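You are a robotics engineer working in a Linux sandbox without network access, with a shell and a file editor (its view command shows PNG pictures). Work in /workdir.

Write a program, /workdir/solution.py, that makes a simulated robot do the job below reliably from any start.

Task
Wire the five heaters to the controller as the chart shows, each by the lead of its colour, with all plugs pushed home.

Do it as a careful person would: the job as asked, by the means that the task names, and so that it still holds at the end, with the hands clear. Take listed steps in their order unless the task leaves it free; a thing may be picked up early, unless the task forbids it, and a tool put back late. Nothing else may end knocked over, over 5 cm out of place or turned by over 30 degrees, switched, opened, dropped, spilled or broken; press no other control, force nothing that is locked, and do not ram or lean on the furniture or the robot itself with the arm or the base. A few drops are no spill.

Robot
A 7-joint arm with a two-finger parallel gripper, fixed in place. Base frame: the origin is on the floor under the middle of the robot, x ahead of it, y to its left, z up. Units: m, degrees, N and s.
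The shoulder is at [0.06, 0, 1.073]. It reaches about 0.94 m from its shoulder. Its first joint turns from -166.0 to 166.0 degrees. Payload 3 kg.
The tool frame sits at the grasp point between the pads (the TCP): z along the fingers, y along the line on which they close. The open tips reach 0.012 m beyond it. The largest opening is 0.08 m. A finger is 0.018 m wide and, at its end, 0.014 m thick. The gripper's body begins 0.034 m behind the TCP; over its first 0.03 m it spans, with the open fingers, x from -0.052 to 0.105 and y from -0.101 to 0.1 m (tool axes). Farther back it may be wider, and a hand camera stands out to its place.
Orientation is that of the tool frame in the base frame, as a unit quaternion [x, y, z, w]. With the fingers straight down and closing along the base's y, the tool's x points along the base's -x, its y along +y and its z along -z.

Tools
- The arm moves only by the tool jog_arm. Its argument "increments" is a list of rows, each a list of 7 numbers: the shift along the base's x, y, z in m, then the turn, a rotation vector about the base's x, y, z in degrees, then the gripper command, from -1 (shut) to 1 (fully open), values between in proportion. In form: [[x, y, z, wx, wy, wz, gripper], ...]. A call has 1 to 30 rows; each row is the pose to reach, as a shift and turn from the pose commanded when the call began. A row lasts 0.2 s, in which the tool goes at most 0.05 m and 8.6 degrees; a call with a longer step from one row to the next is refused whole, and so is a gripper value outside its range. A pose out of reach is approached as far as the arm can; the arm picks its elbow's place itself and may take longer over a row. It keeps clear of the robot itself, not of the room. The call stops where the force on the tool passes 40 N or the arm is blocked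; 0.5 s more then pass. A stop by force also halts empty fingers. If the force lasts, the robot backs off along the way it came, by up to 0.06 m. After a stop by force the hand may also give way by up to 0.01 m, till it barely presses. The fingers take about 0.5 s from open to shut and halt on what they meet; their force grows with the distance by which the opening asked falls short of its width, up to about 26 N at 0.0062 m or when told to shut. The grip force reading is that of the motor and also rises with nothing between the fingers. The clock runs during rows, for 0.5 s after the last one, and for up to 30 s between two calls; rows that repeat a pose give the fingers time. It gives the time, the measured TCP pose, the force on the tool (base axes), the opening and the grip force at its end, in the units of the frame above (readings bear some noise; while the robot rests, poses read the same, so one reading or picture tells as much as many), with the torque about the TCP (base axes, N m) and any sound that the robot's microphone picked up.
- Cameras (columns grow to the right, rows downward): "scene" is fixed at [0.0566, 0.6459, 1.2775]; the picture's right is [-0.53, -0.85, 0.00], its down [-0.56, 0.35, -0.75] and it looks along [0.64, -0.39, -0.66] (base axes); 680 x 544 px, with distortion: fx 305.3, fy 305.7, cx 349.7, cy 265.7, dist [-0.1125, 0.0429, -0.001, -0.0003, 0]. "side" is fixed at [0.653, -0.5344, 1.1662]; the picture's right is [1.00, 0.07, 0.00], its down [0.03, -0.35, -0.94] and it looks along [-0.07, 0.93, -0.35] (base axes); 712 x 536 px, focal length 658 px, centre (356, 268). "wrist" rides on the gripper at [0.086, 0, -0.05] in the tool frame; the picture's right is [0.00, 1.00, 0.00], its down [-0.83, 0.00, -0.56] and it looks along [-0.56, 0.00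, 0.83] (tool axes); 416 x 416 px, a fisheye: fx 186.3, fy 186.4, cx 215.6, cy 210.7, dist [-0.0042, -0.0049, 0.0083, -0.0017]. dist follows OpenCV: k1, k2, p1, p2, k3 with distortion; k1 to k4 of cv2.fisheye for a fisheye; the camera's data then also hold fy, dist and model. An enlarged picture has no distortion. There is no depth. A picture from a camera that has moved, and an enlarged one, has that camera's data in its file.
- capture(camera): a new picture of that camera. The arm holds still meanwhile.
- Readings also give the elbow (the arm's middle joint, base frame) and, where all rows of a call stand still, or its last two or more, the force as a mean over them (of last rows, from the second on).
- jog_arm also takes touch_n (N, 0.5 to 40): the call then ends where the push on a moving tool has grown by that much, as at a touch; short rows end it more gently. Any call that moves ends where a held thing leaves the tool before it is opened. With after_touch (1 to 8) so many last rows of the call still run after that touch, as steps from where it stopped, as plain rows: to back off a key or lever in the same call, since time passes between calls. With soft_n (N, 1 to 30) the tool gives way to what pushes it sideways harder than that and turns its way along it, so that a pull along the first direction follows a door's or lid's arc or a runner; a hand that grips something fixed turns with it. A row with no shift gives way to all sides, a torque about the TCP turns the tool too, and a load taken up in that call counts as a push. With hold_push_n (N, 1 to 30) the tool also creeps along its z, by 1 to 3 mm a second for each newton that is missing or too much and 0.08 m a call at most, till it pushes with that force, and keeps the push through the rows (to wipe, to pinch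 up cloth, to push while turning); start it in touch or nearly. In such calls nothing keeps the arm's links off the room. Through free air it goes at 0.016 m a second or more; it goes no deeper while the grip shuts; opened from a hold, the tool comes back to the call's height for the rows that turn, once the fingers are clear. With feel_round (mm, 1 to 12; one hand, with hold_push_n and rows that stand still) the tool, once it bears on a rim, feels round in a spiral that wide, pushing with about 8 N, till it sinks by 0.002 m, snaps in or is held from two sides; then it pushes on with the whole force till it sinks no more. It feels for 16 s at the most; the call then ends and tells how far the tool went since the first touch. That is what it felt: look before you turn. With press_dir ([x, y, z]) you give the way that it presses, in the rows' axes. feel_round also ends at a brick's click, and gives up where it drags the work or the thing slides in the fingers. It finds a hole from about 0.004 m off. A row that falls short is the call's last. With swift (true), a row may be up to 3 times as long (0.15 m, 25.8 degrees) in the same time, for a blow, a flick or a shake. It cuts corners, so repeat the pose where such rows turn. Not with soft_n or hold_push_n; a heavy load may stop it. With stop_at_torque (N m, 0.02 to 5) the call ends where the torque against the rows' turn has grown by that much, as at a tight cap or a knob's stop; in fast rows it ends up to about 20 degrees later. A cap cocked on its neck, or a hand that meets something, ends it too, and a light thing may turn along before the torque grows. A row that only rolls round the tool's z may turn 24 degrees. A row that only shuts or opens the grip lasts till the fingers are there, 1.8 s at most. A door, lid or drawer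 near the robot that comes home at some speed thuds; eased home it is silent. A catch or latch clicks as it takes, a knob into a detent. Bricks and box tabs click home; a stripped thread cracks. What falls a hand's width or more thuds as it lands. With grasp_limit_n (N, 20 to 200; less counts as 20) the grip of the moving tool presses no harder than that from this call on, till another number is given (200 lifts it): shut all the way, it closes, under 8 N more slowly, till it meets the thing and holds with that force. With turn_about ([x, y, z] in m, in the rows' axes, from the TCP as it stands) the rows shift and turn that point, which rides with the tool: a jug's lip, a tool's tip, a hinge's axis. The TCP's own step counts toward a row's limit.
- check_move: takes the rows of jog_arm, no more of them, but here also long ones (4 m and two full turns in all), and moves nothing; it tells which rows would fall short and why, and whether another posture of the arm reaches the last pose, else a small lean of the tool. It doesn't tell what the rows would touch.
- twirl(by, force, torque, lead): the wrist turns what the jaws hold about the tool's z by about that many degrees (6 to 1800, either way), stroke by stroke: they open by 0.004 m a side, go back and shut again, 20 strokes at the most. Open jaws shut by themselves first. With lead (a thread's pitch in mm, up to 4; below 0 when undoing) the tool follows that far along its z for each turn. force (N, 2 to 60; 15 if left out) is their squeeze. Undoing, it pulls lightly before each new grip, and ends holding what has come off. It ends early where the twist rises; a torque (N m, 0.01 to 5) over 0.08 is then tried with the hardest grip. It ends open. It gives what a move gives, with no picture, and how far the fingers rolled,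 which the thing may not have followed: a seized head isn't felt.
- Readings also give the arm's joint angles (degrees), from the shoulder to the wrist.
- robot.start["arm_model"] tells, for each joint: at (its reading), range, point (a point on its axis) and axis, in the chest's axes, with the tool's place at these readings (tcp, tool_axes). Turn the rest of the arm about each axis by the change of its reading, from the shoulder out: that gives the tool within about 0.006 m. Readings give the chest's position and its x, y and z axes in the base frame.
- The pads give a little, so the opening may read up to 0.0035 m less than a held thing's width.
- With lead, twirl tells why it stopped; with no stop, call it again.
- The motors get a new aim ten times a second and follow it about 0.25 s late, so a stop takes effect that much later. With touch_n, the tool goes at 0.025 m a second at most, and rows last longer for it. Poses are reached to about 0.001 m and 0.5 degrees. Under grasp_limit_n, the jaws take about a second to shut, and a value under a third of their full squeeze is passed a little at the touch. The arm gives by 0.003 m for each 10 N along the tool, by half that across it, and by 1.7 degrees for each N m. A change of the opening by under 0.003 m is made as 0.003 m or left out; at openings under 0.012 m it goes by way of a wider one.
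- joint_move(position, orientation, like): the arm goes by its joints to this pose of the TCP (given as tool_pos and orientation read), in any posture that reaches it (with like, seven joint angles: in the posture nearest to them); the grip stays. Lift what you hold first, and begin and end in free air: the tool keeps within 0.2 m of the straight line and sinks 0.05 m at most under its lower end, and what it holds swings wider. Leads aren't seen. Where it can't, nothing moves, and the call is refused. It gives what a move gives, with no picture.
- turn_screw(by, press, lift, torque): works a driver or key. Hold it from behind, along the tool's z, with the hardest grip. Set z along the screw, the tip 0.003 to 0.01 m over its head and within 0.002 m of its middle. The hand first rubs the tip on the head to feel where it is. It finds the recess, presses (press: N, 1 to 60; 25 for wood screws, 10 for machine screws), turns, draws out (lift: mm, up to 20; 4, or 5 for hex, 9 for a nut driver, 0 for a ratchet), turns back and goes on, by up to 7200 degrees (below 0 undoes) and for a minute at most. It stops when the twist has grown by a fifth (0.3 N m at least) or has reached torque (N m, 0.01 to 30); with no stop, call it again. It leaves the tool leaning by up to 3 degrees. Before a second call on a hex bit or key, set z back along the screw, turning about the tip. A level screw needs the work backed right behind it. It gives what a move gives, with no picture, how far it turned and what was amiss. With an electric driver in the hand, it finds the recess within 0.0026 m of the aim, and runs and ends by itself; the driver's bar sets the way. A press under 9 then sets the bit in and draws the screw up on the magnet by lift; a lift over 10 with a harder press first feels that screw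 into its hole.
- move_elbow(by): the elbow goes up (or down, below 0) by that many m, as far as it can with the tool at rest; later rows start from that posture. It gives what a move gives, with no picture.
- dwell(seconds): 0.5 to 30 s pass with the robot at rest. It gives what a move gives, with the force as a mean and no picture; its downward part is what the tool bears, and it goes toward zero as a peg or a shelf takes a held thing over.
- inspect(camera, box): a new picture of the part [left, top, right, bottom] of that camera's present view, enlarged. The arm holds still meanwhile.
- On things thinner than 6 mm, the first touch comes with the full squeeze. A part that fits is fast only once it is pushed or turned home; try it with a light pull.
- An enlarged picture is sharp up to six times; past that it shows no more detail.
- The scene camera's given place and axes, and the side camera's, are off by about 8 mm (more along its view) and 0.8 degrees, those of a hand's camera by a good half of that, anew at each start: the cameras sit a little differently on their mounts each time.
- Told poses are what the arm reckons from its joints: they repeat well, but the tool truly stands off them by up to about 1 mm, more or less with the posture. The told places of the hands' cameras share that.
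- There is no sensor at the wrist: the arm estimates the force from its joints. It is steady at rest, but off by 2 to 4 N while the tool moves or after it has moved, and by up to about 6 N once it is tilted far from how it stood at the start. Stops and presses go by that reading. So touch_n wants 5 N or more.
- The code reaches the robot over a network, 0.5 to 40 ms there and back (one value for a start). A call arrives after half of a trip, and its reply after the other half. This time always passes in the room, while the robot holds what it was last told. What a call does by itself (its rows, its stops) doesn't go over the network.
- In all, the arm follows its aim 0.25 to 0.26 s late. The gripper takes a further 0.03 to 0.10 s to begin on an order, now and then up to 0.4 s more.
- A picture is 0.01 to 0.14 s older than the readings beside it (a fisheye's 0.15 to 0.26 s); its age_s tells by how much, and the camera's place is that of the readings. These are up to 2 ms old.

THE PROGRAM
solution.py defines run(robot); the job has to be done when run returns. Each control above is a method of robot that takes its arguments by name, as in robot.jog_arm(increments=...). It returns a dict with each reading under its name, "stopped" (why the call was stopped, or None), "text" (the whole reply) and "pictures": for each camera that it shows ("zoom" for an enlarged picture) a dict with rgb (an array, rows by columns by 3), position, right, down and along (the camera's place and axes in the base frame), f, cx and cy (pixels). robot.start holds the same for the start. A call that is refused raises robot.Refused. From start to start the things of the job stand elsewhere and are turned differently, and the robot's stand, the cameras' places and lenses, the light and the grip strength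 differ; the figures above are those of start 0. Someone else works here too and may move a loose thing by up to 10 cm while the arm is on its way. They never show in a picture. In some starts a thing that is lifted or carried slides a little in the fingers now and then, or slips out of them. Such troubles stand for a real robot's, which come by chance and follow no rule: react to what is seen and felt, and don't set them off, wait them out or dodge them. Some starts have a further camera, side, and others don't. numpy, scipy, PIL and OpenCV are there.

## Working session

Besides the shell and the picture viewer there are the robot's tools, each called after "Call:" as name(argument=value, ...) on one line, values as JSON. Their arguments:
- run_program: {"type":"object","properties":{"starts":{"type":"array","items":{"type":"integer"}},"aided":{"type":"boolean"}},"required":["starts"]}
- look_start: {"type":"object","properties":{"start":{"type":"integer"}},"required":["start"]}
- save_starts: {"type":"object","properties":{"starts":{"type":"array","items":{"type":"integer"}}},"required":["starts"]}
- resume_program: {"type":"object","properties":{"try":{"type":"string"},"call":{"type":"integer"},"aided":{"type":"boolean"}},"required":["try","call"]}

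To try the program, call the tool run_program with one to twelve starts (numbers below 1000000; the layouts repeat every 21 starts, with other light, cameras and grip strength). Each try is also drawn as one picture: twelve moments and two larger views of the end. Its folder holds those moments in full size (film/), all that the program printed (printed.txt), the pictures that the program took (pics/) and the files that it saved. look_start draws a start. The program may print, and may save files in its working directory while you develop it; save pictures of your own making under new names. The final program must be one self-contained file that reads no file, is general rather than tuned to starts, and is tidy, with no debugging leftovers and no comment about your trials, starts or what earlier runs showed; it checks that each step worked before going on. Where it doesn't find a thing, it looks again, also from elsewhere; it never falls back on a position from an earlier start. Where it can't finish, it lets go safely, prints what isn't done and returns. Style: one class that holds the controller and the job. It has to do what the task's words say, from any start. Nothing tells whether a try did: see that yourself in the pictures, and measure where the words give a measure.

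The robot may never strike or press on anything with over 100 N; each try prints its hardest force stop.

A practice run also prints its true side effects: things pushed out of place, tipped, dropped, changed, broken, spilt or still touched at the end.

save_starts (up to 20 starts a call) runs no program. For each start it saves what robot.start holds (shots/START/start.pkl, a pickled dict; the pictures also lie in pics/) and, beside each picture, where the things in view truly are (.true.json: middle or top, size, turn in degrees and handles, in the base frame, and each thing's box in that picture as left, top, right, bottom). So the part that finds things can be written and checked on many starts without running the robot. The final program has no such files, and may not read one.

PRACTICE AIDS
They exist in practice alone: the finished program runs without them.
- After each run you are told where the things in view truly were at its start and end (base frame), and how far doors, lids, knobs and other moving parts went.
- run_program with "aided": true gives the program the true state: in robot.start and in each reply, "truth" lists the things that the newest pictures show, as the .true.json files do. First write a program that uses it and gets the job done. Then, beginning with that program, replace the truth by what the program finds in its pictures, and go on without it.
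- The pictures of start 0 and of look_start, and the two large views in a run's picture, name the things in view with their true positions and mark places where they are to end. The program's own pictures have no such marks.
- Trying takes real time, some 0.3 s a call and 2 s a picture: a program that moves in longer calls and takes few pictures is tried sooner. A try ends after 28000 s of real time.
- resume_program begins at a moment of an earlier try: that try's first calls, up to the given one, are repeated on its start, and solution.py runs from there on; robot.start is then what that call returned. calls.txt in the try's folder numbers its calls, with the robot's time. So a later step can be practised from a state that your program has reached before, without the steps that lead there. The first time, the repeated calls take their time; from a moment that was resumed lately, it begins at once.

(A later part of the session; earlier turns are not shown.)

```bash
cd /workdir; cat dev/p1_head.py dev/p1b_chart.py
```

```text
"""Wire five heaters to a controller with patch leads, as a chart shows."""
import itertools
from contextlib import suppress
from functools import partial
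from types import SimpleNamespace as Record

import cv2
import numpy as np
from scipy.optimize import least_squares, linear_sum_assignment
from scipy.spatial.transform import Rotation

UP = np.array([0.0, 0.0, 1.0])
COLOURS = ("red", "yellow", "green", "blue", "black")
# Log RGB, less its mean, of the first four of them against the bench top.
TINTS = np.array([[0.59, -0.33, -0.26], [0.33, 0.19, -0.52], [-0.36, 0.33, 0.03], [-0.57, -0.09, 0.66]])
SIDES = ("controller", "heaters")
MOST_STEPS = 80
USUAL_BENCH_HEIGHT = 0.73   # only aims the first look; the height is measured afterwards

# The hand camera's place and axes (right, down, along) in the tool frame.
LENS = np.array([0.086, 0.0, -0.05])
LENS_AXES = np.array([[0.0, 1.0, 0.0], [-0.8266, 0.0, -0.5628], [-0.5628, 0.0, 0.8266]])

# A plug: barrel, metal pin ahead of it, black sleeve behind it. Lengths in m.
BARREL_R, BARREL_L = 0.0075, 0.032
PIN_R, PIN_L = 0.003, 0.030
SLEEVE_R, SLEEVE_L = 0.0045, 0.010
CABLE_R, CABLE_L = 0.002, 0.52
HOLE_R, RING_R = 0.0035, 0.0097
HEATER_SOCKET_HEIGHT, CASE_HEIGHT, HEATER_HEIGHT = 0.030, 0.078, 0.098

FINGER_REACH = 0.012        # of the finger tips beyond the TCP
LEAN = 23                   # of the fingers towards a held plug's pin, so that the hand clears the heaters
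CARRY_HEIGHT = 0.078        # of the TCP over the bench


class Trouble(Exception):
    """A step did not work."""


# ---------------------------------------------------------------- geometry

def unit(v):
    v = np.asarray(v, float)
    return v / np.linalg.norm(v, axis=-1, keepdims=True)


def level(v):
    """The horizontal unit vector that v points along."""
    return unit([v[0], v[1], 0.0])


def turned(v, degrees, axis=UP):
    return Rotation.from_rotvec(np.asarray(axis) * degrees, degrees=True).apply(v)


def angle_between(a, b):
    """The turn about the vertical from a to b, in degrees."""
    return np.degrees(np.arctan2(a[0] * b[1] - a[1] * b[0], a[0] * b[0] + a[1] * b[1]))


def hand_axes(heading, lean):
    """Tool axes with the camera looking along heading and the fingers leaning that way."""
    ahead = level(heading)
    c, s = np.cos(np.radians(lean)), np.sin(np.radians(lean))
    x, z = -c * ahead - s * UP, s * ahead - c * UP
    return np.column_stack([x, np.cross(z, x), z])


def grid(origin, ex, ey, xs, ys):
    """Points of a plane as an array of rows (ys) by columns (xs) by 3."""
    return origin + np.asarray(xs)[None, :, None] * ex + np.asarray(ys)[:, None, None] * ey


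def combinations(*values):
    return np.array(list(itertools.product(*values)), float)


def span(half, step):
    n = int(round(half / step))
    return np.arange(-n, n + 1) * step


# ---------------------------------------------------------------- pictures

def as_view(picture):
    return Record(rgb=picture["rgb"], place=np.array(picture["position"], float),
                  axes=np.array([picture[k] for k in ("right", "down", "along")], float),
                  f=np.array([picture["f"], picture.get("fy", picture["f"])]),
                  centre=np.array([picture["cx"], picture["cy"]]),
                  model=picture.get("model"), dist=picture.get("dist"))


def changed(record, **fields):
    return Record(**{**vars(record), **fields})


def remounted(view, mount):
    """A hand camera's view, with the shift and turn of its mount (camera axes) put right."""
    return changed(view, place=view.place + mount[:3] @ view.axes,
                   axes=Rotation.from_rotvec(mount[3:]).as_matrix() @ view.axes)


def project(view, points):
    local = (np.asarray(points) - view.place) @ view.axes.T
    xy, z = local[..., :2], local[..., 2:]
    if view.model == "fisheye":
        r = np.linalg.norm(xy, axis=-1, keepdims=True) + 1e-12
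        t = np.arctan2(r, z)
        xy = xy * t * np.polyval([*view.dist[3::-1], 1.0], np.minimum(t * t, 1.6)) / r
    else:
        xy = xy / np.maximum(z, 1e-3)
        if view.model:
            r2 = np.minimum((xy * xy).sum(-1, keepdims=True), 2.5)
            xy = xy * (1 + view.dist[0] * r2 + view.dist[1] * r2 * r2)
    return xy * view.f + view.centre


def rays(view, pixels):
    """Lines of sight of an enlarged (undistorted) picture."""
    xy = (np.asarray(pixels, float) - view.centre) / view.f
    return unit(np.concatenate([xy, np.ones_like(xy[..., :1])], -1) @ view.axes)


def on_plane(view, pixels, origin, normal):
    d = rays(view, pixels)
    return view.place + d * (((origin - view.place) @ normal) / (d @ normal))[..., None]


def triangulate(sightings):
    """The point nearest to the lines of sight of (view, pixel) pairs."""
    across = [np.eye(3) - np.outer(rays(v, px), rays(v, px)) for v, px in sightings]
    return np.linalg.solve(sum(across), sum(a @ v.place for a, (v, _) in zip(across, sightings)))


def lookup(image, pixels):
    """Image values at pixels, an array of rows by columns by 2."""
    pixels = np.asarray(pixels, np.float32)
    return cv2.remap(image, pixels[..., 0], pixels[..., 1], cv2.INTER_LINEAR,
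                     borderMode=cv2.BORDER_REPLICATE)


def inside(view, pixels):
    size = np.array(view.rgb.shape[1::-1])
    seen = ((pixels >= 0) & (pixels <= size - 1)).all(-1)
    if view.model == "fisheye":
        seen &= np.linalg.norm(pixels - view.centre, axis=-1) < 0.47 * size.min()
    return seen


def rectify(view, points):
    """The picture as it falls on a grid of points, and which of them it covers."""
    pixels = project(view, points)
    return lookup(view.rgb.astype(np.float32), pixels), inside(view, pixels)


def peaks(score, least, apart):
    """Local maxima of a score map as rows of (column, row, value), the best first."""
    top = cv2.dilate(score, np.ones((2 * apart + 1,) * 2, np.uint8))
    found = []
    for y, x in zip(*np.nonzero((score >= top) & (score > least))):
        if 0 < y < score.shape[0] - 1 and 0 < x < score.shape[1] - 1:
            shift = [0.5 * (a - c) / min(a - 2 * b + c, -1e-9)
                     for a, b, c in (score[y, x - 1:x + 2], score[y - 1:y + 2, x])]
            found.append((x + shift[0], y + shift[1], score[y, x]))
    return np.array(sorted(found, key=lambda p: -p[2])).reshape(-1, 3)


def correlate(image, pattern):
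    """Normalised correlation with an odd-sized pattern, at the image's own size."""
    rows, columns = pattern.shape[0] // 2, pattern.shape[1] // 2
    padded = cv2.copyMakeBorder(image, rows, rows, columns, columns, cv2.BORDER_REPLICATE)
    return cv2.matchTemplate(padded, pattern.astype(np.float32), cv2.TM_CCOEFF_NORMED)


# ---------------------------------------------------------------- finding the bench and sockets

def find_strands(view):
    """Long, thin red, green or blue lines on a light ground."""
    step = 0.003
    points = grid(USUAL_BENCH_HEIGHT * UP, *np.eye(3)[:2], span(1.1, step), span(1.1, step))
    image, seen = rectify(view, points)
    if not seen.any():
        return []
    ground = cv2.medianBlur(image.astype(np.uint8), 15).astype(np.float32)
    tint = np.log(cv2.GaussianBlur(image, (0, 0), 0.8) + 8) - np.log(ground + 8)
    light = seen & (ground.mean(2) > 0.5 * np.percentile(image.mean(2)[seen], 97))
    strands = []
    for own, others in ((0, [1, 2]), (1, [0]), (2, [0])):
        mask = (light & (tint[..., own] > tint[..., others].max(2) + 0.07)
                & (tint[..., own] > tint.max(2) - 0.01) & (tint[..., others].mean(2) < -0.1))
        _, labels, boxes, _ = cv2.connectedComponentsWithStats(cv2.dilate(mask.astype(np.uint8), np.ones((6, 6))))
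        for k, length in enumerate(np.hypot(boxes[:, 2], boxes[:, 3]) * step):
            if 0.38 < length < 0.8 and boxes[k, 4] * step ** 2 / length < 0.04:
                line = points[labels == k]
                way = np.linalg.svd(line - line.mean(0), full_matrices=False)[2][0]
                strands.append(Record(colour=own, length=length, middle=line.mean(0), way=way))
    return strands


def find_bundle(strands):
    """The middle of strands that pass for leads lying side by side, and the way across them
    that points away from the robot; None if there are none."""
    bundles = [[s for s in strands if abs(s.way @ first.way) > 0.93 and np.linalg.norm(s.middle - first.middle) < 0.28]
               for first in strands]
    bundles = [b for b in bundles if len({s.colour for s in b}) > 1 or max(s.length for s in b) > CABLE_L + 0.09]
    if not bundles:
        return None
    bundle = max(bundles, key=lambda bundle: sum(s.length for s in bundle))
    middle = np.median([s.middle for s in bundle], axis=0)
    across = [np.cross(UP, s.way) for s in bundle]
    return middle, level(sum(a * np.sign(a @ middle) for a in across))


def socket_pattern(step, ringed):
    """A socket face-on: a dark hole in a light plate, or in a light ring on black."""
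    r = np.hypot(*np.meshgrid(*[span(0.012 if ringed else 0.007, step)] * 2))
    light = np.clip((r - HOLE_R) / step + 0.5, 0, 1)
    if ringed:
        light *= np.clip((RING_R - r) / step + 0.5, 0, 1)
    return cv2.GaussianBlur(light.astype(np.float32), (0, 0), 0.0004 / step + 0.3)


def find_socket_row(view, near, inward, ringed):
    """Pixels of five evenly spaced sockets, left to right, on a face about at near."""
    step, right = 0.0008, np.cross(inward, UP)
    points = grid(near, right, UP, span(0.45, step), span(0.13, step))
    image, seen = rectify(view, points)
    grey = image.mean(2)
    rings, holes = (np.max([correlate(grey, socket_pattern(step / scale, kind))
                            for scale in (0.7, 0.85, 1.0, 1.2, 1.45)], 0) for kind in (True, False))
    score = rings if ringed else holes * (cv2.dilate(rings, np.ones((5, 5), np.uint8)) < 0.6)
    spots = peaks((score * seen).astype(np.float32), 0.6, 8)[:40]
    if len(spots) < 5:
        return None
    pixels = project(view, lookup(points.astype(np.float32), spots[None, :, :2])[0])
    flat = on_plane(view, pixels, near, UP)
    best, best_score = None, 0.0
    for a, b in itertools.permutations(range(len(spots)), 2):
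        row = flat[b] - flat[a]
        if 0.13 < row @ right < 0.32 and abs(row @ inward) < 0.45 * (row @ right):
            off = np.linalg.norm(flat[a] + np.linspace(0, 1, 5)[:, None, None] * row - flat, axis=2)
            members = off.argmin(1)
            if off.min(1).max() < 0.005 and spots[members, 2].sum() > best_score:
                best, best_score = pixels[members], spots[members, 2].sum()
    return best


def triangulate_row(sightings):
    """Five level, evenly spaced sockets that two (view, pixels) sightings agree on, or None."""
    for pair in itertools.combinations(sightings, 2):
        if np.linalg.norm(pair[0][0].place - pair[1][0].place) > 0.05:
            row = np.array([triangulate([(view, pixels[k]) for view, pixels in pair]) for k in range(5)])
            steps = np.diff(row, axis=0)
            if (max(np.abs(project(view, row) - pixels).max() for view, pixels in pair) < 3
                    and np.abs(steps - steps.mean(0)).max() < 0.005 and np.ptp(row[:, 2]) < 0.012
                    and 0.04 < np.linalg.norm(steps.mean(0)) < 0.07):
                return row
    return None


def find_socket(view, near, inward, ringed, within):
    """The pixel of the socket that lies within that distance of near, or None."""
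    step = 0.00025
    offsets = span(within + 0.012, step)
    points = grid(near, np.cross(inward, UP), UP, offsets, offsets)
    image, seen = rectify(view, points)
    close = np.linalg.norm(points - near, axis=2) < within + 0.001
    spots = peaks(correlate(image.mean(2), socket_pattern(step, ringed)), 0.72, 8)
    for x, y, _ in spots:
        if (close & seen)[int(y), int(x)]:
            return project(view, near + (x - len(offsets) // 2) * step * np.cross(inward, UP)
                           + (y - len(offsets) // 2) * step * UP)
    return None


def fit_mount(sightings, points):
    """The hand camera's mounting error and the points, from (view, index, pixel) sightings."""
    def residuals(x):
        moved = points + x[6:].reshape(-1, 3)
        misses = [project(remounted(view, x[:6]), moved[k]) - pixel for view, k, pixel in sightings]
        return np.concatenate([*misses, 0.3 * x[:3] / 0.004, 0.3 * x[3:6] / 0.008])

    fit = least_squares(residuals, np.zeros(6 + points.size), x_scale=1e-3, loss="soft_l1", f_scale=0.7)
    return fit.x[:6], points + fit.x[6:].reshape(-1, 3), np.median(np.abs(fit.fun))



# ---------------------------------------------------------------- reading the chart

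def blobs(mask):
    """The connected parts of a mask as arrays of (column, row), the largest first."""
    count, labels = cv2.connectedComponents(mask.astype(np.uint8), connectivity=4)
    return sorted((np.argwhere(labels == k)[:, ::-1] for k in range(1, count)), key=len, reverse=True)


def light_parts(grey):
    return grey > cv2.threshold(np.clip(grey, 0, 255).astype(np.uint8), 0, 255, cv2.THRESH_OTSU)[0]


def hull_mask(shape, pixels, shrink):
    mask = cv2.fillConvexPoly(np.zeros(shape, np.uint8), cv2.convexHull(pixels.astype(np.int32)), 1)
    return cv2.erode(mask, np.ones((2 * shrink + 1,) * 2, np.uint8), borderValue=0) > 0


def lettering(grey, last_sign=False):
    """The print on the light field of a picture, cut out with a narrow margin."""
    light = light_parts(grey)
    field = hull_mask(grey.shape, blobs(light)[0], 2)
    signs = blobs(field & ~light)
    signs = [s for s in signs if np.ptp(s[:, 1]) > 0.4 * np.ptp(signs[0][:, 1])]
    if not signs:
        raise Trouble("no print was found")
    ink = max(signs, key=lambda s: s[:, 0].max()) if last_sign else np.concatenate(signs)
    (left, top), (right, bottom) = np.maximum(ink.min(0) - 3, 0), ink.max(0) + 4
    return grey[top:bottom, left:right]


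def likeness(word, label):
    """How well a cut-out word matches the print that fills a label."""
    room = np.array(label.shape[::-1])
    scores = []
    for stretch, fill in combinations(np.geomspace(0.8, 1.25, 7), np.geomspace(0.62, 1.0, 20)):
        size = np.array(word.shape[::-1]) * [stretch, 1]
        size = (size * fill / (size / room).max()).astype(int)
        pattern = cv2.GaussianBlur(cv2.resize(word, size.tolist(), interpolation=cv2.INTER_AREA), (0, 0), 1.0)
        scores.append(cv2.matchTemplate(label, pattern, cv2.TM_CCOEFF_NORMED).max())
    return max(scores)


def pair_up(words, labels):
    """For each word of the chart, the index of the label that reads the same."""
    scores = np.array([[likeness(word, label) for label in labels] for word in words])
    orders = np.array(list(itertools.permutations(range(len(labels)))))
    fits = scores[np.arange(len(words)), orders]
    second, best = fits.sum(1).argsort()[-2:]
    if fits[best].min() < 0.6 or fits[best].sum() - fits[second].sum() < 0.12:
        raise Trouble("the chart and the labels could not be matched")
    return orders[best]


def chart_rows(view):
    """The chart's rows as (colour, zone lettering, heater lettering)."""
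    image = cv2.resize(view.rgb[::-1, ::-1], None, fx=2, fy=2, interpolation=cv2.INTER_CUBIC).astype(np.float32)
    white = np.percentile(image.reshape(-1, 3), 93, axis=0)
    light = (image / white).min(2) > 0.62
    for board in blobs(light)[:4]:
        width = np.ptp(board[:, 0])
        bars = [b for b in blobs(hull_mask(light.shape, board, 4) & ~light)
                if 0.25 * width < np.ptp(b[:, 0]) < 0.6 * width and np.ptp(b[:, 1]) < 0.3 * np.ptp(b[:, 0])]
        if len(bars) == len(COLOURS):
            break
    else:
        raise Trouble("the chart was not found")
    bars.sort(key=lambda b: b[:, 1].mean())
    ends = [[b[np.abs(b[:, 0] - edge) < 0.08 * np.ptp(b[:, 0])] for edge in (b[:, 0].min(), b[:, 0].max())]
            for b in bars]
    paints = [np.median(image[e[:, 1], e[:, 0]], axis=0) / white for e in map(np.concatenate, ends)]
    colours = linear_sum_assignment(-colour_shares(np.array(paints)))[1]
    regular = np.array([(x, 80 * k + 46) for k in range(len(bars)) for x in (300, 660)], np.float32)
    warp = cv2.findHomography(np.array([e.mean(0) for pair in ends for e in pair]), regular)[0]
    sheet = cv2.warpPerspective(image.mean(2), warp, (960, 80 * len(bars)), borderMode=cv2.BORDER_REPLICATE)
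    return [(COLOURS[c], lettering(row[:, 140:278], True), lettering(row[:, 682:]))
            for c, row in zip(colours, np.split(sheet, len(bars)))]


def label_above(view, socket, right, numbered):
    step = 0.0004
    points = grid(socket, right, UP, span(0.011 if numbered else 0.023, step), 0.0212 - span(0.0106, step))
    return cv2.GaussianBlur(rectify(view, points)[0].mean(2), (0, 0), 0.7)
```

```bash
cd /workdir; cat dev/p1c_plugs.py; cat dev/debug.py; cat dev/brief.sh
```

```text
# ---------------------------------------------------------------- finding plugs

def colour_shares(ratios, least=(0.6, 0.8, 0.4, 0.65)):
    """How far (0 to 1) each of COLOURS fits, for RGB values given as ratios to the bench top's."""
    logs = np.log(np.asarray(ratios, np.float32) + 0.04)
    bright = logs.mean(-1, keepdims=True)
    along = (logs - bright) @ unit(TINTS).T.astype(np.float32)
    across = np.sqrt(np.maximum(((logs - bright) ** 2).sum(-1, keepdims=True) - along ** 2, 0))
    hues = np.clip(2.2 * (along - 0.8 * across) / np.linalg.norm(TINTS, axis=1) - least, 0, 1)
    hues[..., 1:2] *= np.clip((bright + 1.0) / 0.4, 0, 1)
    dark = np.clip((2.5 * np.minimum(along[..., 3:], 0.15) - bright - 0.65) / 0.3, 0, 1)
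    return np.concatenate([hues, dark * (1 - hues.max(-1, keepdims=True))], -1).astype(np.float32)


def by_colour(shares):
    return {colour: shares[..., k].copy() for k, colour in enumerate(COLOURS)}


def with_shares(view, ground):
    """The view with its colour maps, allowing for the hand's shade on the bench."""
    ratios = cv2.GaussianBlur(view.rgb.astype(np.float32), (0, 0), 0.6) / ground.astype(np.float32)
    light = ratios.min(2)
    ratios /= np.clip(np.percentile(light[light > 0.5 * np.percentile(light, 95)], 65), 0.5, 1)
    shares = colour_shares(ratios, least=0.3)   # a sheen pales the barrels
    return changed(view, ratios=ratios, shares=by_colour(shares))


def with_sheen(view, colour):
    """Seen from behind, a barrel's far end mirrors the bench: count half-dark greys as its colour."""
    bright = np.log(view.ratios + 0.04).mean(2)
    hues = np.max([view.shares[other] for other in COLOURS[:-1] if other != colour], 0)
    sheen = np.clip((-0.2 - bright) / 0.15, 0, 1) * np.clip((bright + 1.2) / 0.2, 0, 1) * (1 - hues)
    return changed(view, shares={**view.shares, colour: np.maximum(view.shares[colour], sheen).astype(np.float32)})


# A plug from above, in mm from the barrel's middle towards the pin: where, what, how much it counts.
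PLUG_PATTERN = ((combinations(range(-14, 15, 4), (-6, -3, 0, 3, 6)), "own", 1.0),
                (combinations(range(-14, 15, 7), (-13, -11, 11, 13)), "own", -0.6),
                (combinations((20, 23), (-6, -3, 3, 6)), "own", -0.4),
                (combinations((-23, -21), (-8, -6, 6, 8)), "own", -0.3),
                (combinations(range(24, 42, 4), (-1, 1)), "own", -0.2),
                (combinations((-24, -22, -20), (-2, 0, 2)), "black", 0.25),
                (combinations((19, 21, 23), (-2, 0, 2)), "black", -0.15),
                (combinations(range(-40, -29, 3), (0,)), "own", 0.25))


def match_plug(own, black, spot):
    """The best fit of a plug near a spot of two maps with 1 mm pixels: (score, place, angle)."""
    angles = np.radians(np.arange(0, 360, 5))
    turns = np.array([[np.cos(angles), np.sin(angles)], [-np.sin(angles), np.cos(angles)]]).transpose(2, 0, 1)
    middles = spot + combinations(range(-10, 11, 2), (-1.5, 0, 1.5)) @ turns
    score = 0
    for points, kind, weight in PLUG_PATTERN:
        pixels = middles[:, :, None] + (points @ turns)[:, None]
        values = lookup(own if kind == "own" else black, pixels.reshape(len(angles), -1, 2))
        score = score + weight * values.reshape(pixels.shape[:3]).mean(2)
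    k, m = np.unravel_index(score.argmax(), score.shape)
    return score[k, m], middles[k, m], angles[k]


def find_plugs(points, maps, colour):
    """Plugs of a colour, the clearest first, in colour maps that lie on a grid with 1 mm steps."""
    ex, ey = unit(points[0, 1] - points[0, 0]), unit(points[1, 0] - points[0, 0])
    spots = peaks(cv2.GaussianBlur(maps[colour], (0, 0), 5, borderType=cv2.BORDER_CONSTANT), 0.45, 6)[:12]
    found = []
    for score, (x, y), angle in sorted((match_plug(maps[colour], maps["black"], s[:2]) for s in spots),
                                       key=lambda match: -match[0]):
        centre = points[0, 0] + 0.001 * (x * ex + y * ey)
        if score > 0.8 and all(np.linalg.norm(centre - plug.centre) > 0.02 for plug in found):
            found.append(Record(colour=colour, centre=centre, axis=np.cos(angle) * ex + np.sin(angle) * ey))
    return found


def cable_maps(points, ratios, plugs):
    """Colour maps of the cables alone: without the plugs, and without shadows taken for black."""
    shares = colour_shares(ratios, least=(0.35, 0.5, 0.25, 0.4))
    shares[..., -1] *= cv2.dilate(shares[..., :-1].max(2), np.ones((7, 7), np.uint8)) < 0.4
    for plug in plugs:
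        x, y, _ = ((points - plug.centre) @ frame_about(plug.axis).T).transpose(2, 0, 1)
        hidden = (np.abs(y) < BARREL_R + 0.004) & (x > -BARREL_L / 2 - SLEEVE_L - 0.004) & (x < BARREL_L / 2 + PIN_L + 0.004)
        shares[hidden, COLOURS.index(plug.colour)] = shares[hidden, -1] = 0
    _, labels, boxes, _ = cv2.connectedComponentsWithStats((shares[..., -1] > 0.15).astype(np.uint8))
    shares[..., -1] *= (np.hypot(boxes[:, 2], boxes[:, 3]) > 45)[labels]
    return shares


def find_cable(points, share):
    """Places along a cable in a colour map, each with the way that it runs there."""
    ridge = cv2.GaussianBlur(share, (0, 0), 1.5)
    found = []
    for y, x in sorted(np.argwhere(ridge > 0.4), key=lambda p: -ridge[p[0], p[1]]):
        if ridge[y, x] > 0:
            window = np.s_[max(y - 9, 0):y + 10, max(x - 9, 0):x + 10]
            near = points[window][share[window] > 0.4]
            ridge[window] = 0
            if len(near) > 30:
                _, spread, ways = np.linalg.svd(near - near.mean(0), full_matrices=False)
                if spread[0] > 2 * spread[1]:
                    found.append((near.mean(0), ways[0]))
    return found


def frame_about(axis):
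    """Rows: the axis, the level direction to its left, and the one above it."""
    left = unit(np.cross(UP, axis))
    return np.array([axis, left, np.cross(axis, left)])


def outline(view, centre, axis):
    """Points all along a barrel's outline (in its own frame), their pixels and outward normals."""
    turn = np.linspace(0, 2 * np.pi, 48, endpoint=False)
    half, radius = BARREL_L / 2 - 0.0001, BARREL_R - 0.0001     # as they show in pictures
    rims = np.array([(x, radius * np.cos(a), radius * np.sin(a)) for x in (-half, half) for a in turn])
    pixels = project(view, centre + rims @ frame_about(axis))
    hull = cv2.convexHull(pixels.astype(np.float32), returnPoints=False).ravel()
    hull = np.append(hull, hull[0])
    steps = np.diff(pixels[hull], axis=0)
    way = np.append(0, np.cumsum(np.linalg.norm(steps, axis=1)))
    at = np.linspace(0, way[-1], 90, endpoint=False)
    points, spots = (np.column_stack([np.interp(at, way, c) for c in table[hull].T]) for table in (rims, pixels))
    normals = unit(steps[np.searchsorted(way, at, "right") - 1])[:, ::-1] * [1, -1]
    return points, spots, normals * np.sign(((spots - spots.mean(0)) * normals).sum(1))[:, None]


def find_edges(view, colour, spots, normals, reach, width):
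    """Along each normal, the offset in pixels at which that colour ends, and how clear an edge it is."""
    step = width / 2
    offsets = span(reach + 3 * step, step)
    pixels = spots[:, None] + offsets[None, :, None] * normals[:, None]
    share, ratios = lookup(view.shares[colour], pixels), np.sqrt(lookup(view.ratios, pixels))
    change = np.linalg.norm(ratios[:, 4:-2] - ratios[:, 2:-4], axis=2)
    strength = change * np.clip(share[:, :-6] - share[:, 6:], 0, 1)
    best = (strength * (1 - 0.4 * (offsets[3:-3] / reach) ** 2)).argmax(1)
    near = np.abs(np.arange(change.shape[1]) - best[:, None]) <= 2
    weights = near * change ** 3 + 1e-12
    return weights @ offsets[3:-3] / weights.sum(1), np.clip(strength.max(1) / 0.1 - 0.3, 0, 1)


def fit_barrel(views, colour, centre, axis, slack):
    """Fit a barrel's outline to the pictures. slack: how far it may be along, aside and above the
    guess (m) and turned to the side and up (radians). Gives centre, axis and each picture's support."""
    frame, slack = frame_about(axis), np.array(slack)

    def pose(x):
        return centre + x[:3] @ frame, unit(np.append(1, x[3:]) @ frame)

    def misses(x, edges):
        middle, way = pose(x)
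        return [((project(view, middle + points @ frame_about(way)) - found) * normals).sum(1) / width
                for view, points, found, normals, _, width in edges]

    def residuals(x, edges):
        return np.concatenate([m * e[4] for m, e in zip(misses(x, edges), edges)] + [x / slack])

    x = np.zeros(5)
    for reach in (0.006, 0.004, 0.0025, 0.0015, 0.001):
        edges = []
        for view in views:
            scale = view.f[0] / np.linalg.norm(centre - view.place)
            width = max(1.2, 0.0003 * scale)
            points, spots, normals = outline(view, *pose(x))
            offsets, clear = find_edges(view, colour, spots, normals, max(reach * scale, 2 * width), width)
            edges.append((view, points, spots + offsets[:, None] * normals, normals, clear * inside(view, spots), width))
        x = least_squares(residuals, x, args=(edges,), x_scale=slack, loss="cauchy", f_scale=reach / 0.0015).x
    return *pose(x), [np.mean(e[4] * (np.abs(m) < 1.5)) for m, e in zip(misses(x, edges), edges)]


def other_end(end):
    return end[0], 1 - end[1]


def root_of(plug):
    """Where the cable leaves a plug."""
    return plug.centre - (BARREL_L / 2 + SLEEVE_L) * plug.axis


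def sleeve_shows(view, centre, axis):
    """Whether the black sleeve is where it should be, so that the pin is at the other end."""
    points = centre + combinations((-0.024, -0.022, -0.02), (-0.0015, 0, 0.0015), (0.002,)) @ frame_about(axis)
    return lookup(view.shares["black"], project(view, points)[None]).mean() > 0.5


# ---------------------------------------------------------------- room for the hand

def hand_points(width, gap):
    """The underside of the hand (tool frame) while its fingers go from a gap to a width."""
    tips = np.linspace(width / 2 + 0.001, gap / 2 + 0.014, 5)
    return np.concatenate([combinations(span(0.009, 0.0045), [*tips, *-tips], [FINGER_REACH]),
                           combinations((-0.009, 0.009), (-gap / 2 - 0.021, gap / 2 + 0.021), [-0.006]),
                           combinations((-0.018, 0.018), span(0.102, 0.017), [-0.035]),
                           combinations((-0.031, 0.031), span(0.102, 0.034), [-0.062]),
                           combinations([-0.053], span(0.03, 0.03), [-0.045]),
                           combinations((0.085, 0.1), span(0.018, 0.009), [-0.049])])


def top_of(plug, points):
    """How high a plug stands at each of the points, with a margin round it."""
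    ahead = level(plug.axis)
    x, y = (points - plug.centre) @ ahead, (points - plug.centre) @ np.cross(UP, ahead)
    beyond = np.abs(x) - BARREL_L / 2 - 0.002
    radius = np.select([beyond < 0, (x > 0) & (beyond < PIN_L), beyond < SLEEVE_L], [BARREL_R, PIN_R, SLEEVE_R], -1)
    return np.where(np.abs(y) < radius + 0.002, plug.centre[2] + x * plug.axis[2] + radius, 0)

import pickle, time, traceback
np.set_printoptions(precision=4, suppress=True, linewidth=200)
_print=print
_LOG=open('log.txt','w')
def print(*a): _print(*a,file=_LOG,flush=True)
class Spy:
    def __init__(s, robot):
        s.r=robot; s.start=robot.start; s.Refused=robot.Refused; s.n=0; s.log=[]; s.last=robot.start; s.tag=''; s.truth=None; s.verbose=True
    def __getattr__(s, name):
        def call(**kw):
            r=getattr(s.r,name)(**kw); s.n+=1
            if r.get('truth'): s.truth=r['truth']
            if 'tool_pos' in r: s.last=r
            for c,p in r.get('pictures',{}).items():
                p=dict(p); p['rgb']=cv2.imencode('.png',p['rgb'])[1]
                s.log.append(dict(n=s.n,tag=s.tag,pic=p,truth=r.get('truth'),box=kw.get('box'),**{k:s.last[k] for k in ('tool_pos','orientation','finger_gap','joint angles','clock')}))
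            if name=='jog_arm' and s.verbose:
                o={k:v for k,v in kw.items() if k not in('increments','press_dir')}
                j=s.job; b=(lambda p:j.on_bench(p)) if j.origin is not None else (lambda p:p)
                d=b(np.array(kw['increments'][-1][:3]))-b(np.zeros(3)); F=b(np.array(r['contact_force']))-b(np.zeros(3))
                print(f"   #{s.n} t{r['clock']} d{(d*1000).round(1).tolist()} w{np.round(kw['increments'][-1][3:6]).astype(int).tolist()} {o or ''} p{(b(np.array(r['tool_pos']))*1000).round(1).tolist()} F{F.round().astype(int).tolist()} g{r['finger_gap']} q{np.round(r['joint angles']).astype(int).tolist()}", [l[:150] for l in r['text'].split('\n')[12:] if not l.startswith(('chest','joints allow','truth','elbow'))] or '')
            return r
        return call
class Dev(Wiring):
    def __init__(s,spy):
        super().__init__(spy); spy.job=s; s.notes=[]; s.tiles=[]; s.maps=[]; s.events=[]; s.states={}
    def pl(s,p): return f"{p.colour}{getattr(p,'end',(0,''))[1]} {(s.on_bench(p.centre)*1000).round().astype(int).tolist()} {angle_between(s.inward,p.axis):.0f}"
    def tile(s,im,txt):
        cv2.putText(im,txt,(2,12),0,0.42,(255,0,255),1); s.tiles.append(im)
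    def note(s,kind,*a):
        n=s.robot.n
        if kind in('close','held','home'):
            col,views,c,ax,sup=a[:5]
            extra=f"tool {((c-s.tcp)@s.axes*1000).round(1)} pitch {np.degrees(np.arctan2(-(ax@s.axes)[0],(ax@s.axes)[2])):.1f} yaw {np.degrees((ax@s.axes)[1]):.1f}" if kind=='held' else f"at {(s.on_bench(c)*1000).round(1)} yaw {angle_between(s.inward,ax):.1f} pitch {np.degrees(ax[2]):.1f}"
            print(kind,n,col,extra,'sup',np.round(sup,2),'sleeve',sleeve_shows(views[0],c,ax),*[round(x*1000,1) for x in a[5:]])
            s.tile(draw_fit(views[0],col,c,ax,1.6,200),f"{n} {kind} {sup[0]:.2f}")
            s.notes.append((kind,n,col,c,ax,sup))
        elif kind=='socket':
            view,so,px,lean=a
            print(kind,n,None if px is None else ((s.on_bench(on_plane(view,px,so,s.inward))-s.on_bench(so))*1000).round(1),'lean',round(lean,1))
            im=cv2.convertScaleAbs(view.rgb[...,::-1].copy(),alpha=1.4)
            if px is not None: cv2.circle(im,tuple(np.round(px).astype(int)),4,(255,0,255),-1)
            s.tile(cv2.rotate(cv2.resize(im,(200,200),interpolation=cv2.INTER_AREA),cv2.ROTATE_180),f"{n} socket")
        elif kind=='shift':
            print(kind,n,s.pl(a[0]),a[1].kind,round(a[1].cost,2),'->',s.pl(a[2])); s.events.append(f"{n}:{a[1].kind[:1].upper()}-{a[0].colour[:3]}{a[0].end[1]}")
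        elif kind=='grip': print(kind,n,s.pl(a[0]),'gap',a[1].gap,'cost',round(a[1].cost,2),'up',round((a[1].tcp-a[0].centre)[2]*1000,1))
        elif kind in('touch','felt'): print(kind,n,round(a[0]*1000,1),(s.on_bench(s.tcp)*1000).round(1))
        elif kind=='push': print(kind,n,round(a[0]*1000,1),a[1])
        else: print(kind,n,*a)
    def look_over_bench(s):
        s.states[s.robot.n]=pickle.dumps({k:(vars(v) if k=='edges' and v else [vars(x) for x in v] if k=='attempts' else v) for k,v in vars(s).items() if k in('mount','origin','right','inward','rows','ground','edges','sockets','seated','attempts','tried','reach')})
        print('=== look from call',s.robot.n,'seated',len(s.seated)); v=s.robot.verbose
        super().look_over_bench()
        sc=s.scene; print('plugs',' | '.join(s.pl(p) for p in sc.plugs))
        st=np.array(sorted(sc.views)); near=np.abs(s.on_bench(sc.points[0])[:,:1]-st).argmin(1)
        im=np.concatenate([rectify(sc.views[x],sc.points[:,near==k])[0] for k,x in enumerate(st)],1)
        im=cv2.convertScaleAbs(im[...,::-1],alpha=190/s.ground.max())
        xy=lambda P:tuple(((s.on_bench(P)-s.on_bench(sc.points[0,0]))[:2]*1000).astype(int))
        for p in sc.plugs: cv2.line(im,xy(p.centre+.02*p.axis),xy(p.centre+.06*p.axis),(255,0,255),1)
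        im=im[::-1].copy(); cv2.putText(im,str(s.robot.n),(4,24),0,0.9,(255,0,255),2); s.maps.append(im)
    def choose(s):
        k,a=super().choose(); print('choose',k.action,*k.end,k.kind,'cost',round(a.args[1].cost,2),'next',s.next_ends()); return k,a
    def free_hand(s,*a):
        if not a: s.events.append(f"{s.robot.n}:{sys.exc_info()[1]}"[:45].replace('the ',''))
        super().free_hand(*a)
    def wire(s):
        try: super().wire()
        except Exception: _print(traceback.format_exc()[-400:]); raise
import sys
def sheet(ims,cols,name,k=1):
    if not ims: return
    H,W=ims[0].shape[:2]; o=np.zeros((-(-len(ims)//cols)*H,cols*W,3),np.uint8)
    for i,m in enumerate(ims): o[i//cols*H:i//cols*H+H,i%cols*W:i%cols*W+W]=m
    cv2.imwrite(name,cv2.resize(o,None,fx=k,fy=k,interpolation=cv2.INTER_AREA),[cv2.IMWRITE_JPEG_QUALITY,88])
def run(robot):
    spy=Spy(robot); t=time.time()
    if 'STATE' in globals():
        r=robot.dwell(seconds=0.5); r['pictures']=robot.capture(camera='wrist')['pictures']; spy.start=spy.last=r
    job=Dev(spy)
    try:
        if 'STATE' in globals():
            vars(job).update(pickle.loads(STATE)); job.edges=job.edges and Record(**job.edges); job.attempts=[Record(**x) for x in job.attempts if isinstance(x,dict)]; job.grip=r['finger_gap']/.04-1; job.survey=lambda:None
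        job.run()
    except Exception: _print(traceback.format_exc()[-300:])
    _print('real',round(time.time()-t),'cpu',round(time.process_time()),'seated',len(job.seated),job.events)
    sheet(job.tiles,8,'tiles.jpg'); sheet(job.maps,2,'maps.jpg',0.75)
    pickle.dump(dict(log=spy.log,states=job.states,notes=job.notes,state={k:v for k,v in vars(job).items() if k in('mount','origin','right','inward','rows','ground','sockets')}),open('log.pkl','wb'))
#!/bin/bash
grep -v '^   #' /workdir/runs/$1/log.txt | grep -E '===|choose|Trying|shift|close' | sed -E -e 's/ next .*//' -e "s/[(),']//g" -e 's/choose |shift_plug |cost | sleeve True|Trying again: |the //g' -e 's/close [0-9]+ [a-z]+ at//' -e 's/shift [0-9]+ [a-z]+[01] .* -> [a-z]+[01]/->/' -e 's/ +/ /g' | cut -c1-90 | awk '/===/{printf "\n%s ", $5; next}{printf "| %s ", $0}' | grep -vE "${2:-^$}" | cut -c1-200
```

```bash
cd /workdir; ls runs | tail -30; grep -h -A7 "^shift .* cable" runs/02[678]_*/log.txt | grep -E "shift|touch_n': 6|d\[0.0, 0.0, 0.7\]|d\[0.0, 0.0, 0.0\]" | cut -c1-210 | sed -e 's/q\[[^]]*\]//' | head -60
```

```text
026_start33
026_start37
026_start38
026_start40
027_start47
027_start50
027_start51
027_start55
027_start56
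027_start57
027_start60
027_start61
028_start61
028_start64
028_start65
028_start66
028_start67
028_start69
028_start70
028_start73
028_start76
028_start82
029_start69
030_start29
030_start64
030_start76
030_start82
031_start0
031_start66
031_start70
shift 553 red0 [-43, -17, 7] 95 cable 5.84 -> red0 [-3, -65, 7] 40
   #555 t1165.8 d[-0.0, -0.1, -24.9] w[0, 0, 0] {'touch_n': 6} p[147.5, -94.6, 14.4] F[-1, 1, 1] g0.0198  ['stops so far: 1, the hardest at 40 N', "stopped in row 9: the force on t
   #556 t1166.5 d[0.0, 0.0, 0.7] w[0, 0, 0]  p[147.5, -94.6, 14.4] F[-1, 1, 0] g0.0198  ['stops so far: 1, the hardest at 40 N']
   #557 t1167.8 d[0.0, 0.0, 0.0] w[0, 0, 0]  p[147.6, -94.7, 15.4] F[-2, 0, -1] g0.0029  ['stops so far: 1, the hardest at 40 N']
   #560 t1180.5 d[0.0, 0.0, -63.4] w[0, 0, 0] {'touch_n': 6} p[129.3, -222.9, 17.9] F[-2, 0, 1] g0.0029  ['stops so far: 1, the hardest at 40 N', "stopped in row 16: the force on t
shift 570 red0 [43, -19, 7] 55 cable 3.87 -> red0 [-117, -135, 7] 55
   #572 t1201.2 d[0.3, 0.4, -25.3] w[0, 0, 0] {'touch_n': 6} p[94.1, -76.1, 18.9] F[0, 3, 0] g0.0202  ['stops so far: 1, the hardest at 40 N', "stopped in row 9: the force on the t
   #573 t1202.0 d[0.0, 0.0, 0.7] w[0, 0, 0]  p[94.4, -76.8, 19.4] F[0, 3, -1] g0.0202  ['stops so far: 1, the hardest at 40 N']
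   #574 t1203.3 d[0.0, 0.0, 0.0] w[0, 0, 0]  p[94.3, -77.2, 19.2] F[0, 2, -1] g0.0042  ['stops so far: 1, the hardest at 40 N']
shift 588 red0 [38, -18, 7] 60 cable 3.99 -> red0 [-62, -105, 7] -49
   #590 t1234.6 d[-0.0, -0.8, -26.3] w[0, 0, 0] {'touch_n': 6} p[92.7, -97.4, 18.2] F[-1, 0, 1] g0.0202  ['stops so far: 1, the hardest at 40 N', "stopped in row 9: the force on the
   #591 t1235.3 d[0.0, 0.0, 0.7] w[0, 0, 0]  p[93.3, -98.2, 18.5] F[-1, 2, 1] g0.0202  ['stops so far: 1, the hardest at 40 N']
   #592 t1236.7 d[0.0, 0.0, 0.0] w[0, 0, 0]  p[93.2, -98.2, 18.8] F[-2, 2, 0] g0.0024  ['stops so far: 1, the hardest at 40 N']
   #595 t1253.1 d[0.0, 0.0, -58.5] w[0, 0, 0] {'touch_n': 6} p[-134.4, -168.1, 19.2] F[0, 1, -2] g0.0022  ['stops so far: 1, the hardest at 40 N']
shift 482 green1 [451, -12, 7] -70 cable 10.79 -> green1 [411, -65, 7] -37
   #484 t860.9 d[0.3, -0.3, -25.5] w[0, 0, 0] {'touch_n': 6} p[279.2, -88.2, 20.6] F[0, 1, 4] g0.0198  ["stopped in row 9: the force on the tool changed by as much as was asked; the
   #485 t861.6 d[0.0, 0.0, 0.7] w[0, 0, 0]  p[278.9, -88.7, 21.0] F[1, 1, 4] g0.0198  
   #486 t863.0 d[0.0, 0.0, 0.0] w[0, 0, 0]  p[278.1, -87.8, 21.1] F[-2, 2, 3] g0.0  
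   #487 t865.1 d[0.0, 0.0, 0.0] w[0, 0, 0]  p[277.5, -87.5, 22.2] F[0, -2, 2] g0.0198  
shift 513 green1 [451, -11, 7] -70 cable 9.29 -> green1 [411, -65, 7] -36
   #515 t921.5 d[-0.5, -0.5, -25.0] w[0, 0, 0] {'touch_n': 6} p[288.4, -85.2, 15.6] F[0, 0, 4] g0.02  
   #516 t922.9 d[0.0, 0.0, 0.0] w[0, 0, 0]  p[288.6, -85.7, 15.5] F[0, -2, 5] g0.0033  
   #519 t935.1 d[0.0, 0.0, -61.9] w[0, 0, 0] {'touch_n': 6} p[304.7, -208.8, 15.8] F[-1, 0, 3] g0.0033  
   #520 t936.5 d[0.0, 0.0, 0.0] w[0, 0, 0]  p[304.8, -208.9, 15.8] F[-1, 0, 3] g0.0202  
shift 530 green1 [349, -37, 7] -15 cable 4.88 -> green1 [409, -115, 7] 38
   #532 t959.0 d[0.1, 0.2, -26.1] w[0, 0, 0] {'touch_n': 6} p[327.3, -119.6, 17.4] F[-2, -1, 4] g0.02  ["stopped in row 9: the force on the tool changed by as much as was asked; th
   #533 t959.8 d[0.0, 0.0, 0.7] w[0, 0, 0]  p[326.9, -119.9, 17.8] F[-2, -1, 0] g0.02  
   #534 t961.1 d[0.0, 0.0, 0.0] w[0, 0, 0]  p[326.7, -119.9, 17.8] F[-2, -1, 0] g0.0035  
shift 549 green1 [345, -37, 7] -15 cable 5.84 -> green1 [465, -135, 7] -15
   #551 t995.8 d[-0.1, -1.0, -26.0] w[0, 0, 0] {'touch_n': 6} p[326.1, -99.1, 13.9] F[0, 0, 4] g0.02  
   #552 t997.1 d[0.0, 0.0, 0.0] w[0, 0, 0]  p[326.4, -99.2, 13.9] F[1, -1, 4] g0.0053  
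   #553 t998.4 d[0.0, 0.0, 0.0] w[0, 0, 0]  p[325.8, -98.9, 13.9] F[-1, -1, 3] g0.02  
shift 574 green1 [346, -36, 7] -20 cable 7.01 -> green1 [306, -105, 7] -30
   #576 t1041.4 d[-0.1, 0.1, -26.7] w[0, 0, 0] {'touch_n': 6} p[319.0, -169.0, 13.6] F[-4, -2, 2] g0.0202  ["stopped in row 9: the force on the tool changed by as much as was aske
   #577 t1042.1 d[0.0, 0.0, 0.7] w[0, 0, 0]  p[319.0, -169.0, 13.6] F[-4, -2, 2] g0.0202  
   #578 t1043.5 d[0.0, 0.0, 0.0] w[0, 0, 0]  p[319.1, -169.3, 14.7] F[-3, -2, 1] g0.0026  
   #581 t1053.8 d[0.0, 0.0, -64.1] w[0, 0, 0] {'touch_n': 6} p[238.4, -222.1, 39.6] F[-1, -2, 2] g0.0026  ["stopped in row 12: the force on the tool changed by as much as was aske
shift 633 black1 [348, -75, 7] 130 cable 4.9 -> black1 [188, -115, 7] -76
   #635 t1149.0 d[-0.2, 0.1, -25.2] w[0, 0, 0] {'touch_n': 6} p[274.5, -211.4, 13.6] F[1, -1, 1] g0.0205  
   #636 t1150.4 d[0.0, 0.0, 0.0] w[0, 0, 0]  p[274.5, -211.4, 13.6] F[0, -1, 0] g0.0026  
   #639 t1166.3 d[0.0, 0.0, -64.2] w[0, 0, 0] {'touch_n': 6} p[38.0, -152.0, 45.4] F[-1, -1, 1] g0.0029  ["stopped in row 10: the force on the tool changed by as much as was asked
   #640 t1167.7 d[0.0, 0.0, 0.0] w[0, 0, 0]  p[38.0, -152.0, 45.4] F[-1, -1, 1] g0.0198  
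shift 695 green1 [528, 14, 7] -48 cable 8.3 -> green1 [328, -65, 7] -68
   #697 t1271.2 d[0.5, 0.5, -25.0] w[0, 0, 0] {'touch_n': 6} p[200.0, -93.5, 15.3] F[-2, 0, 0] g0.0196  ['stops so far: 1, the hardest at 40 N']
   #698 t1272.6 d[0.0, 0.0, 0.0] w[0, 0, 0]  p[200.0, -93.7, 15.4] F[-1, -2, -1] g0.0026  ['stops so far: 1, the hardest at 40 N']
   #701 t1288.5 d[0.0, 0.0, -62.3] w[0, 0, 0] {'touch_n': 6} p[6.3, -191.8, 15.6] F[-3, -1, 2] g0.0026  ['stops so far: 1, the hardest at 40 N']
   #702 t1289.9 d[0.0, 0.0, 0.0] w[0, 0, 0]  p[6.3, -191.8, 15.7] F[-3, -1, 1] g0.0196  ['stops so far: 1, the hardest at 40 N']
shift 463 green1 [416, -6, 8] -73 cable 10.04 -> green1 [356, -95, 7] -34
   #465 t771.4 d[0.4, -0.1, -21.9] w[0, 0, 0] {'touch_n': 6} p[283.2, -79.4, 18.9] F[-1, 1, 5] g0.0196  
   #466 t773.2 d[0.0, -0.2, -5.5] w[0, 0, 0] {'touch_n': 6} p[283.1, -79.2, 18.5] F[-3, -1, 4] g0.0196  ["stopped in row 6: the force on the tool changed by as much as was asked; t
   #467 t773.9 d[0.0, 0.0, 0.7] w[0, 0, 0]  p[282.8, -79.8, 18.8] F[-3, -1, 4] g0.0196  
   #468 t775.2 d[0.0, 0.0, 0.0] w[0, 0, 0]  p[282.2, -78.9, 19.2] F[-4, 1, 4] g0.0  
   #469 t776.5 d[0.0, 0.0, 0.0] w[0, 0, 0]  p[283.2, -80.1, 18.6] F[-4, -2, 2] g0.02  
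shift 479 green1 [404, -9, 7] 80 cable 9.7 -> green1 [204, -105, 7] -64
   #481 t798.4 d[-0.0, 0.5, -22.1] w[0, 0, 0] {'touch_n': 6} p[259.6, -103.4, 16.4] F[-3, 1, 4] g0.0198  
   #482 t799.4 d[0.2, -0.3, -4.9] w[0, 0, 0] {'touch_n': 6} p[259.8, -103.2, 16.5] F[-4, -1, 4] g0.0198  ["stopped in row 2: the force on the tool changed by as much as was asked;
   #483 t800.1 d[0.0, 0.0, 0.7] w[0, 0, 0]  p[259.7, -103.2, 16.6] F[-4, -1, 4] g0.0198  
   #484 t801.4 d[0.0, 0.0, 0.0] w[0, 0, 0]  p[259.7, -103.0, 16.8] F[-4, 0, 3] g0.0  
   #485 t802.8 d[0.0, 0.0, 0.0] w[0, 0, 0]  p[259.8, -103.4, 16.7] F[-3, -1, 2] g0.02  
shift 494 green1 [410, -13, 8] -81 cable 9.69 -> green1 [270, -65, 7] -70
```

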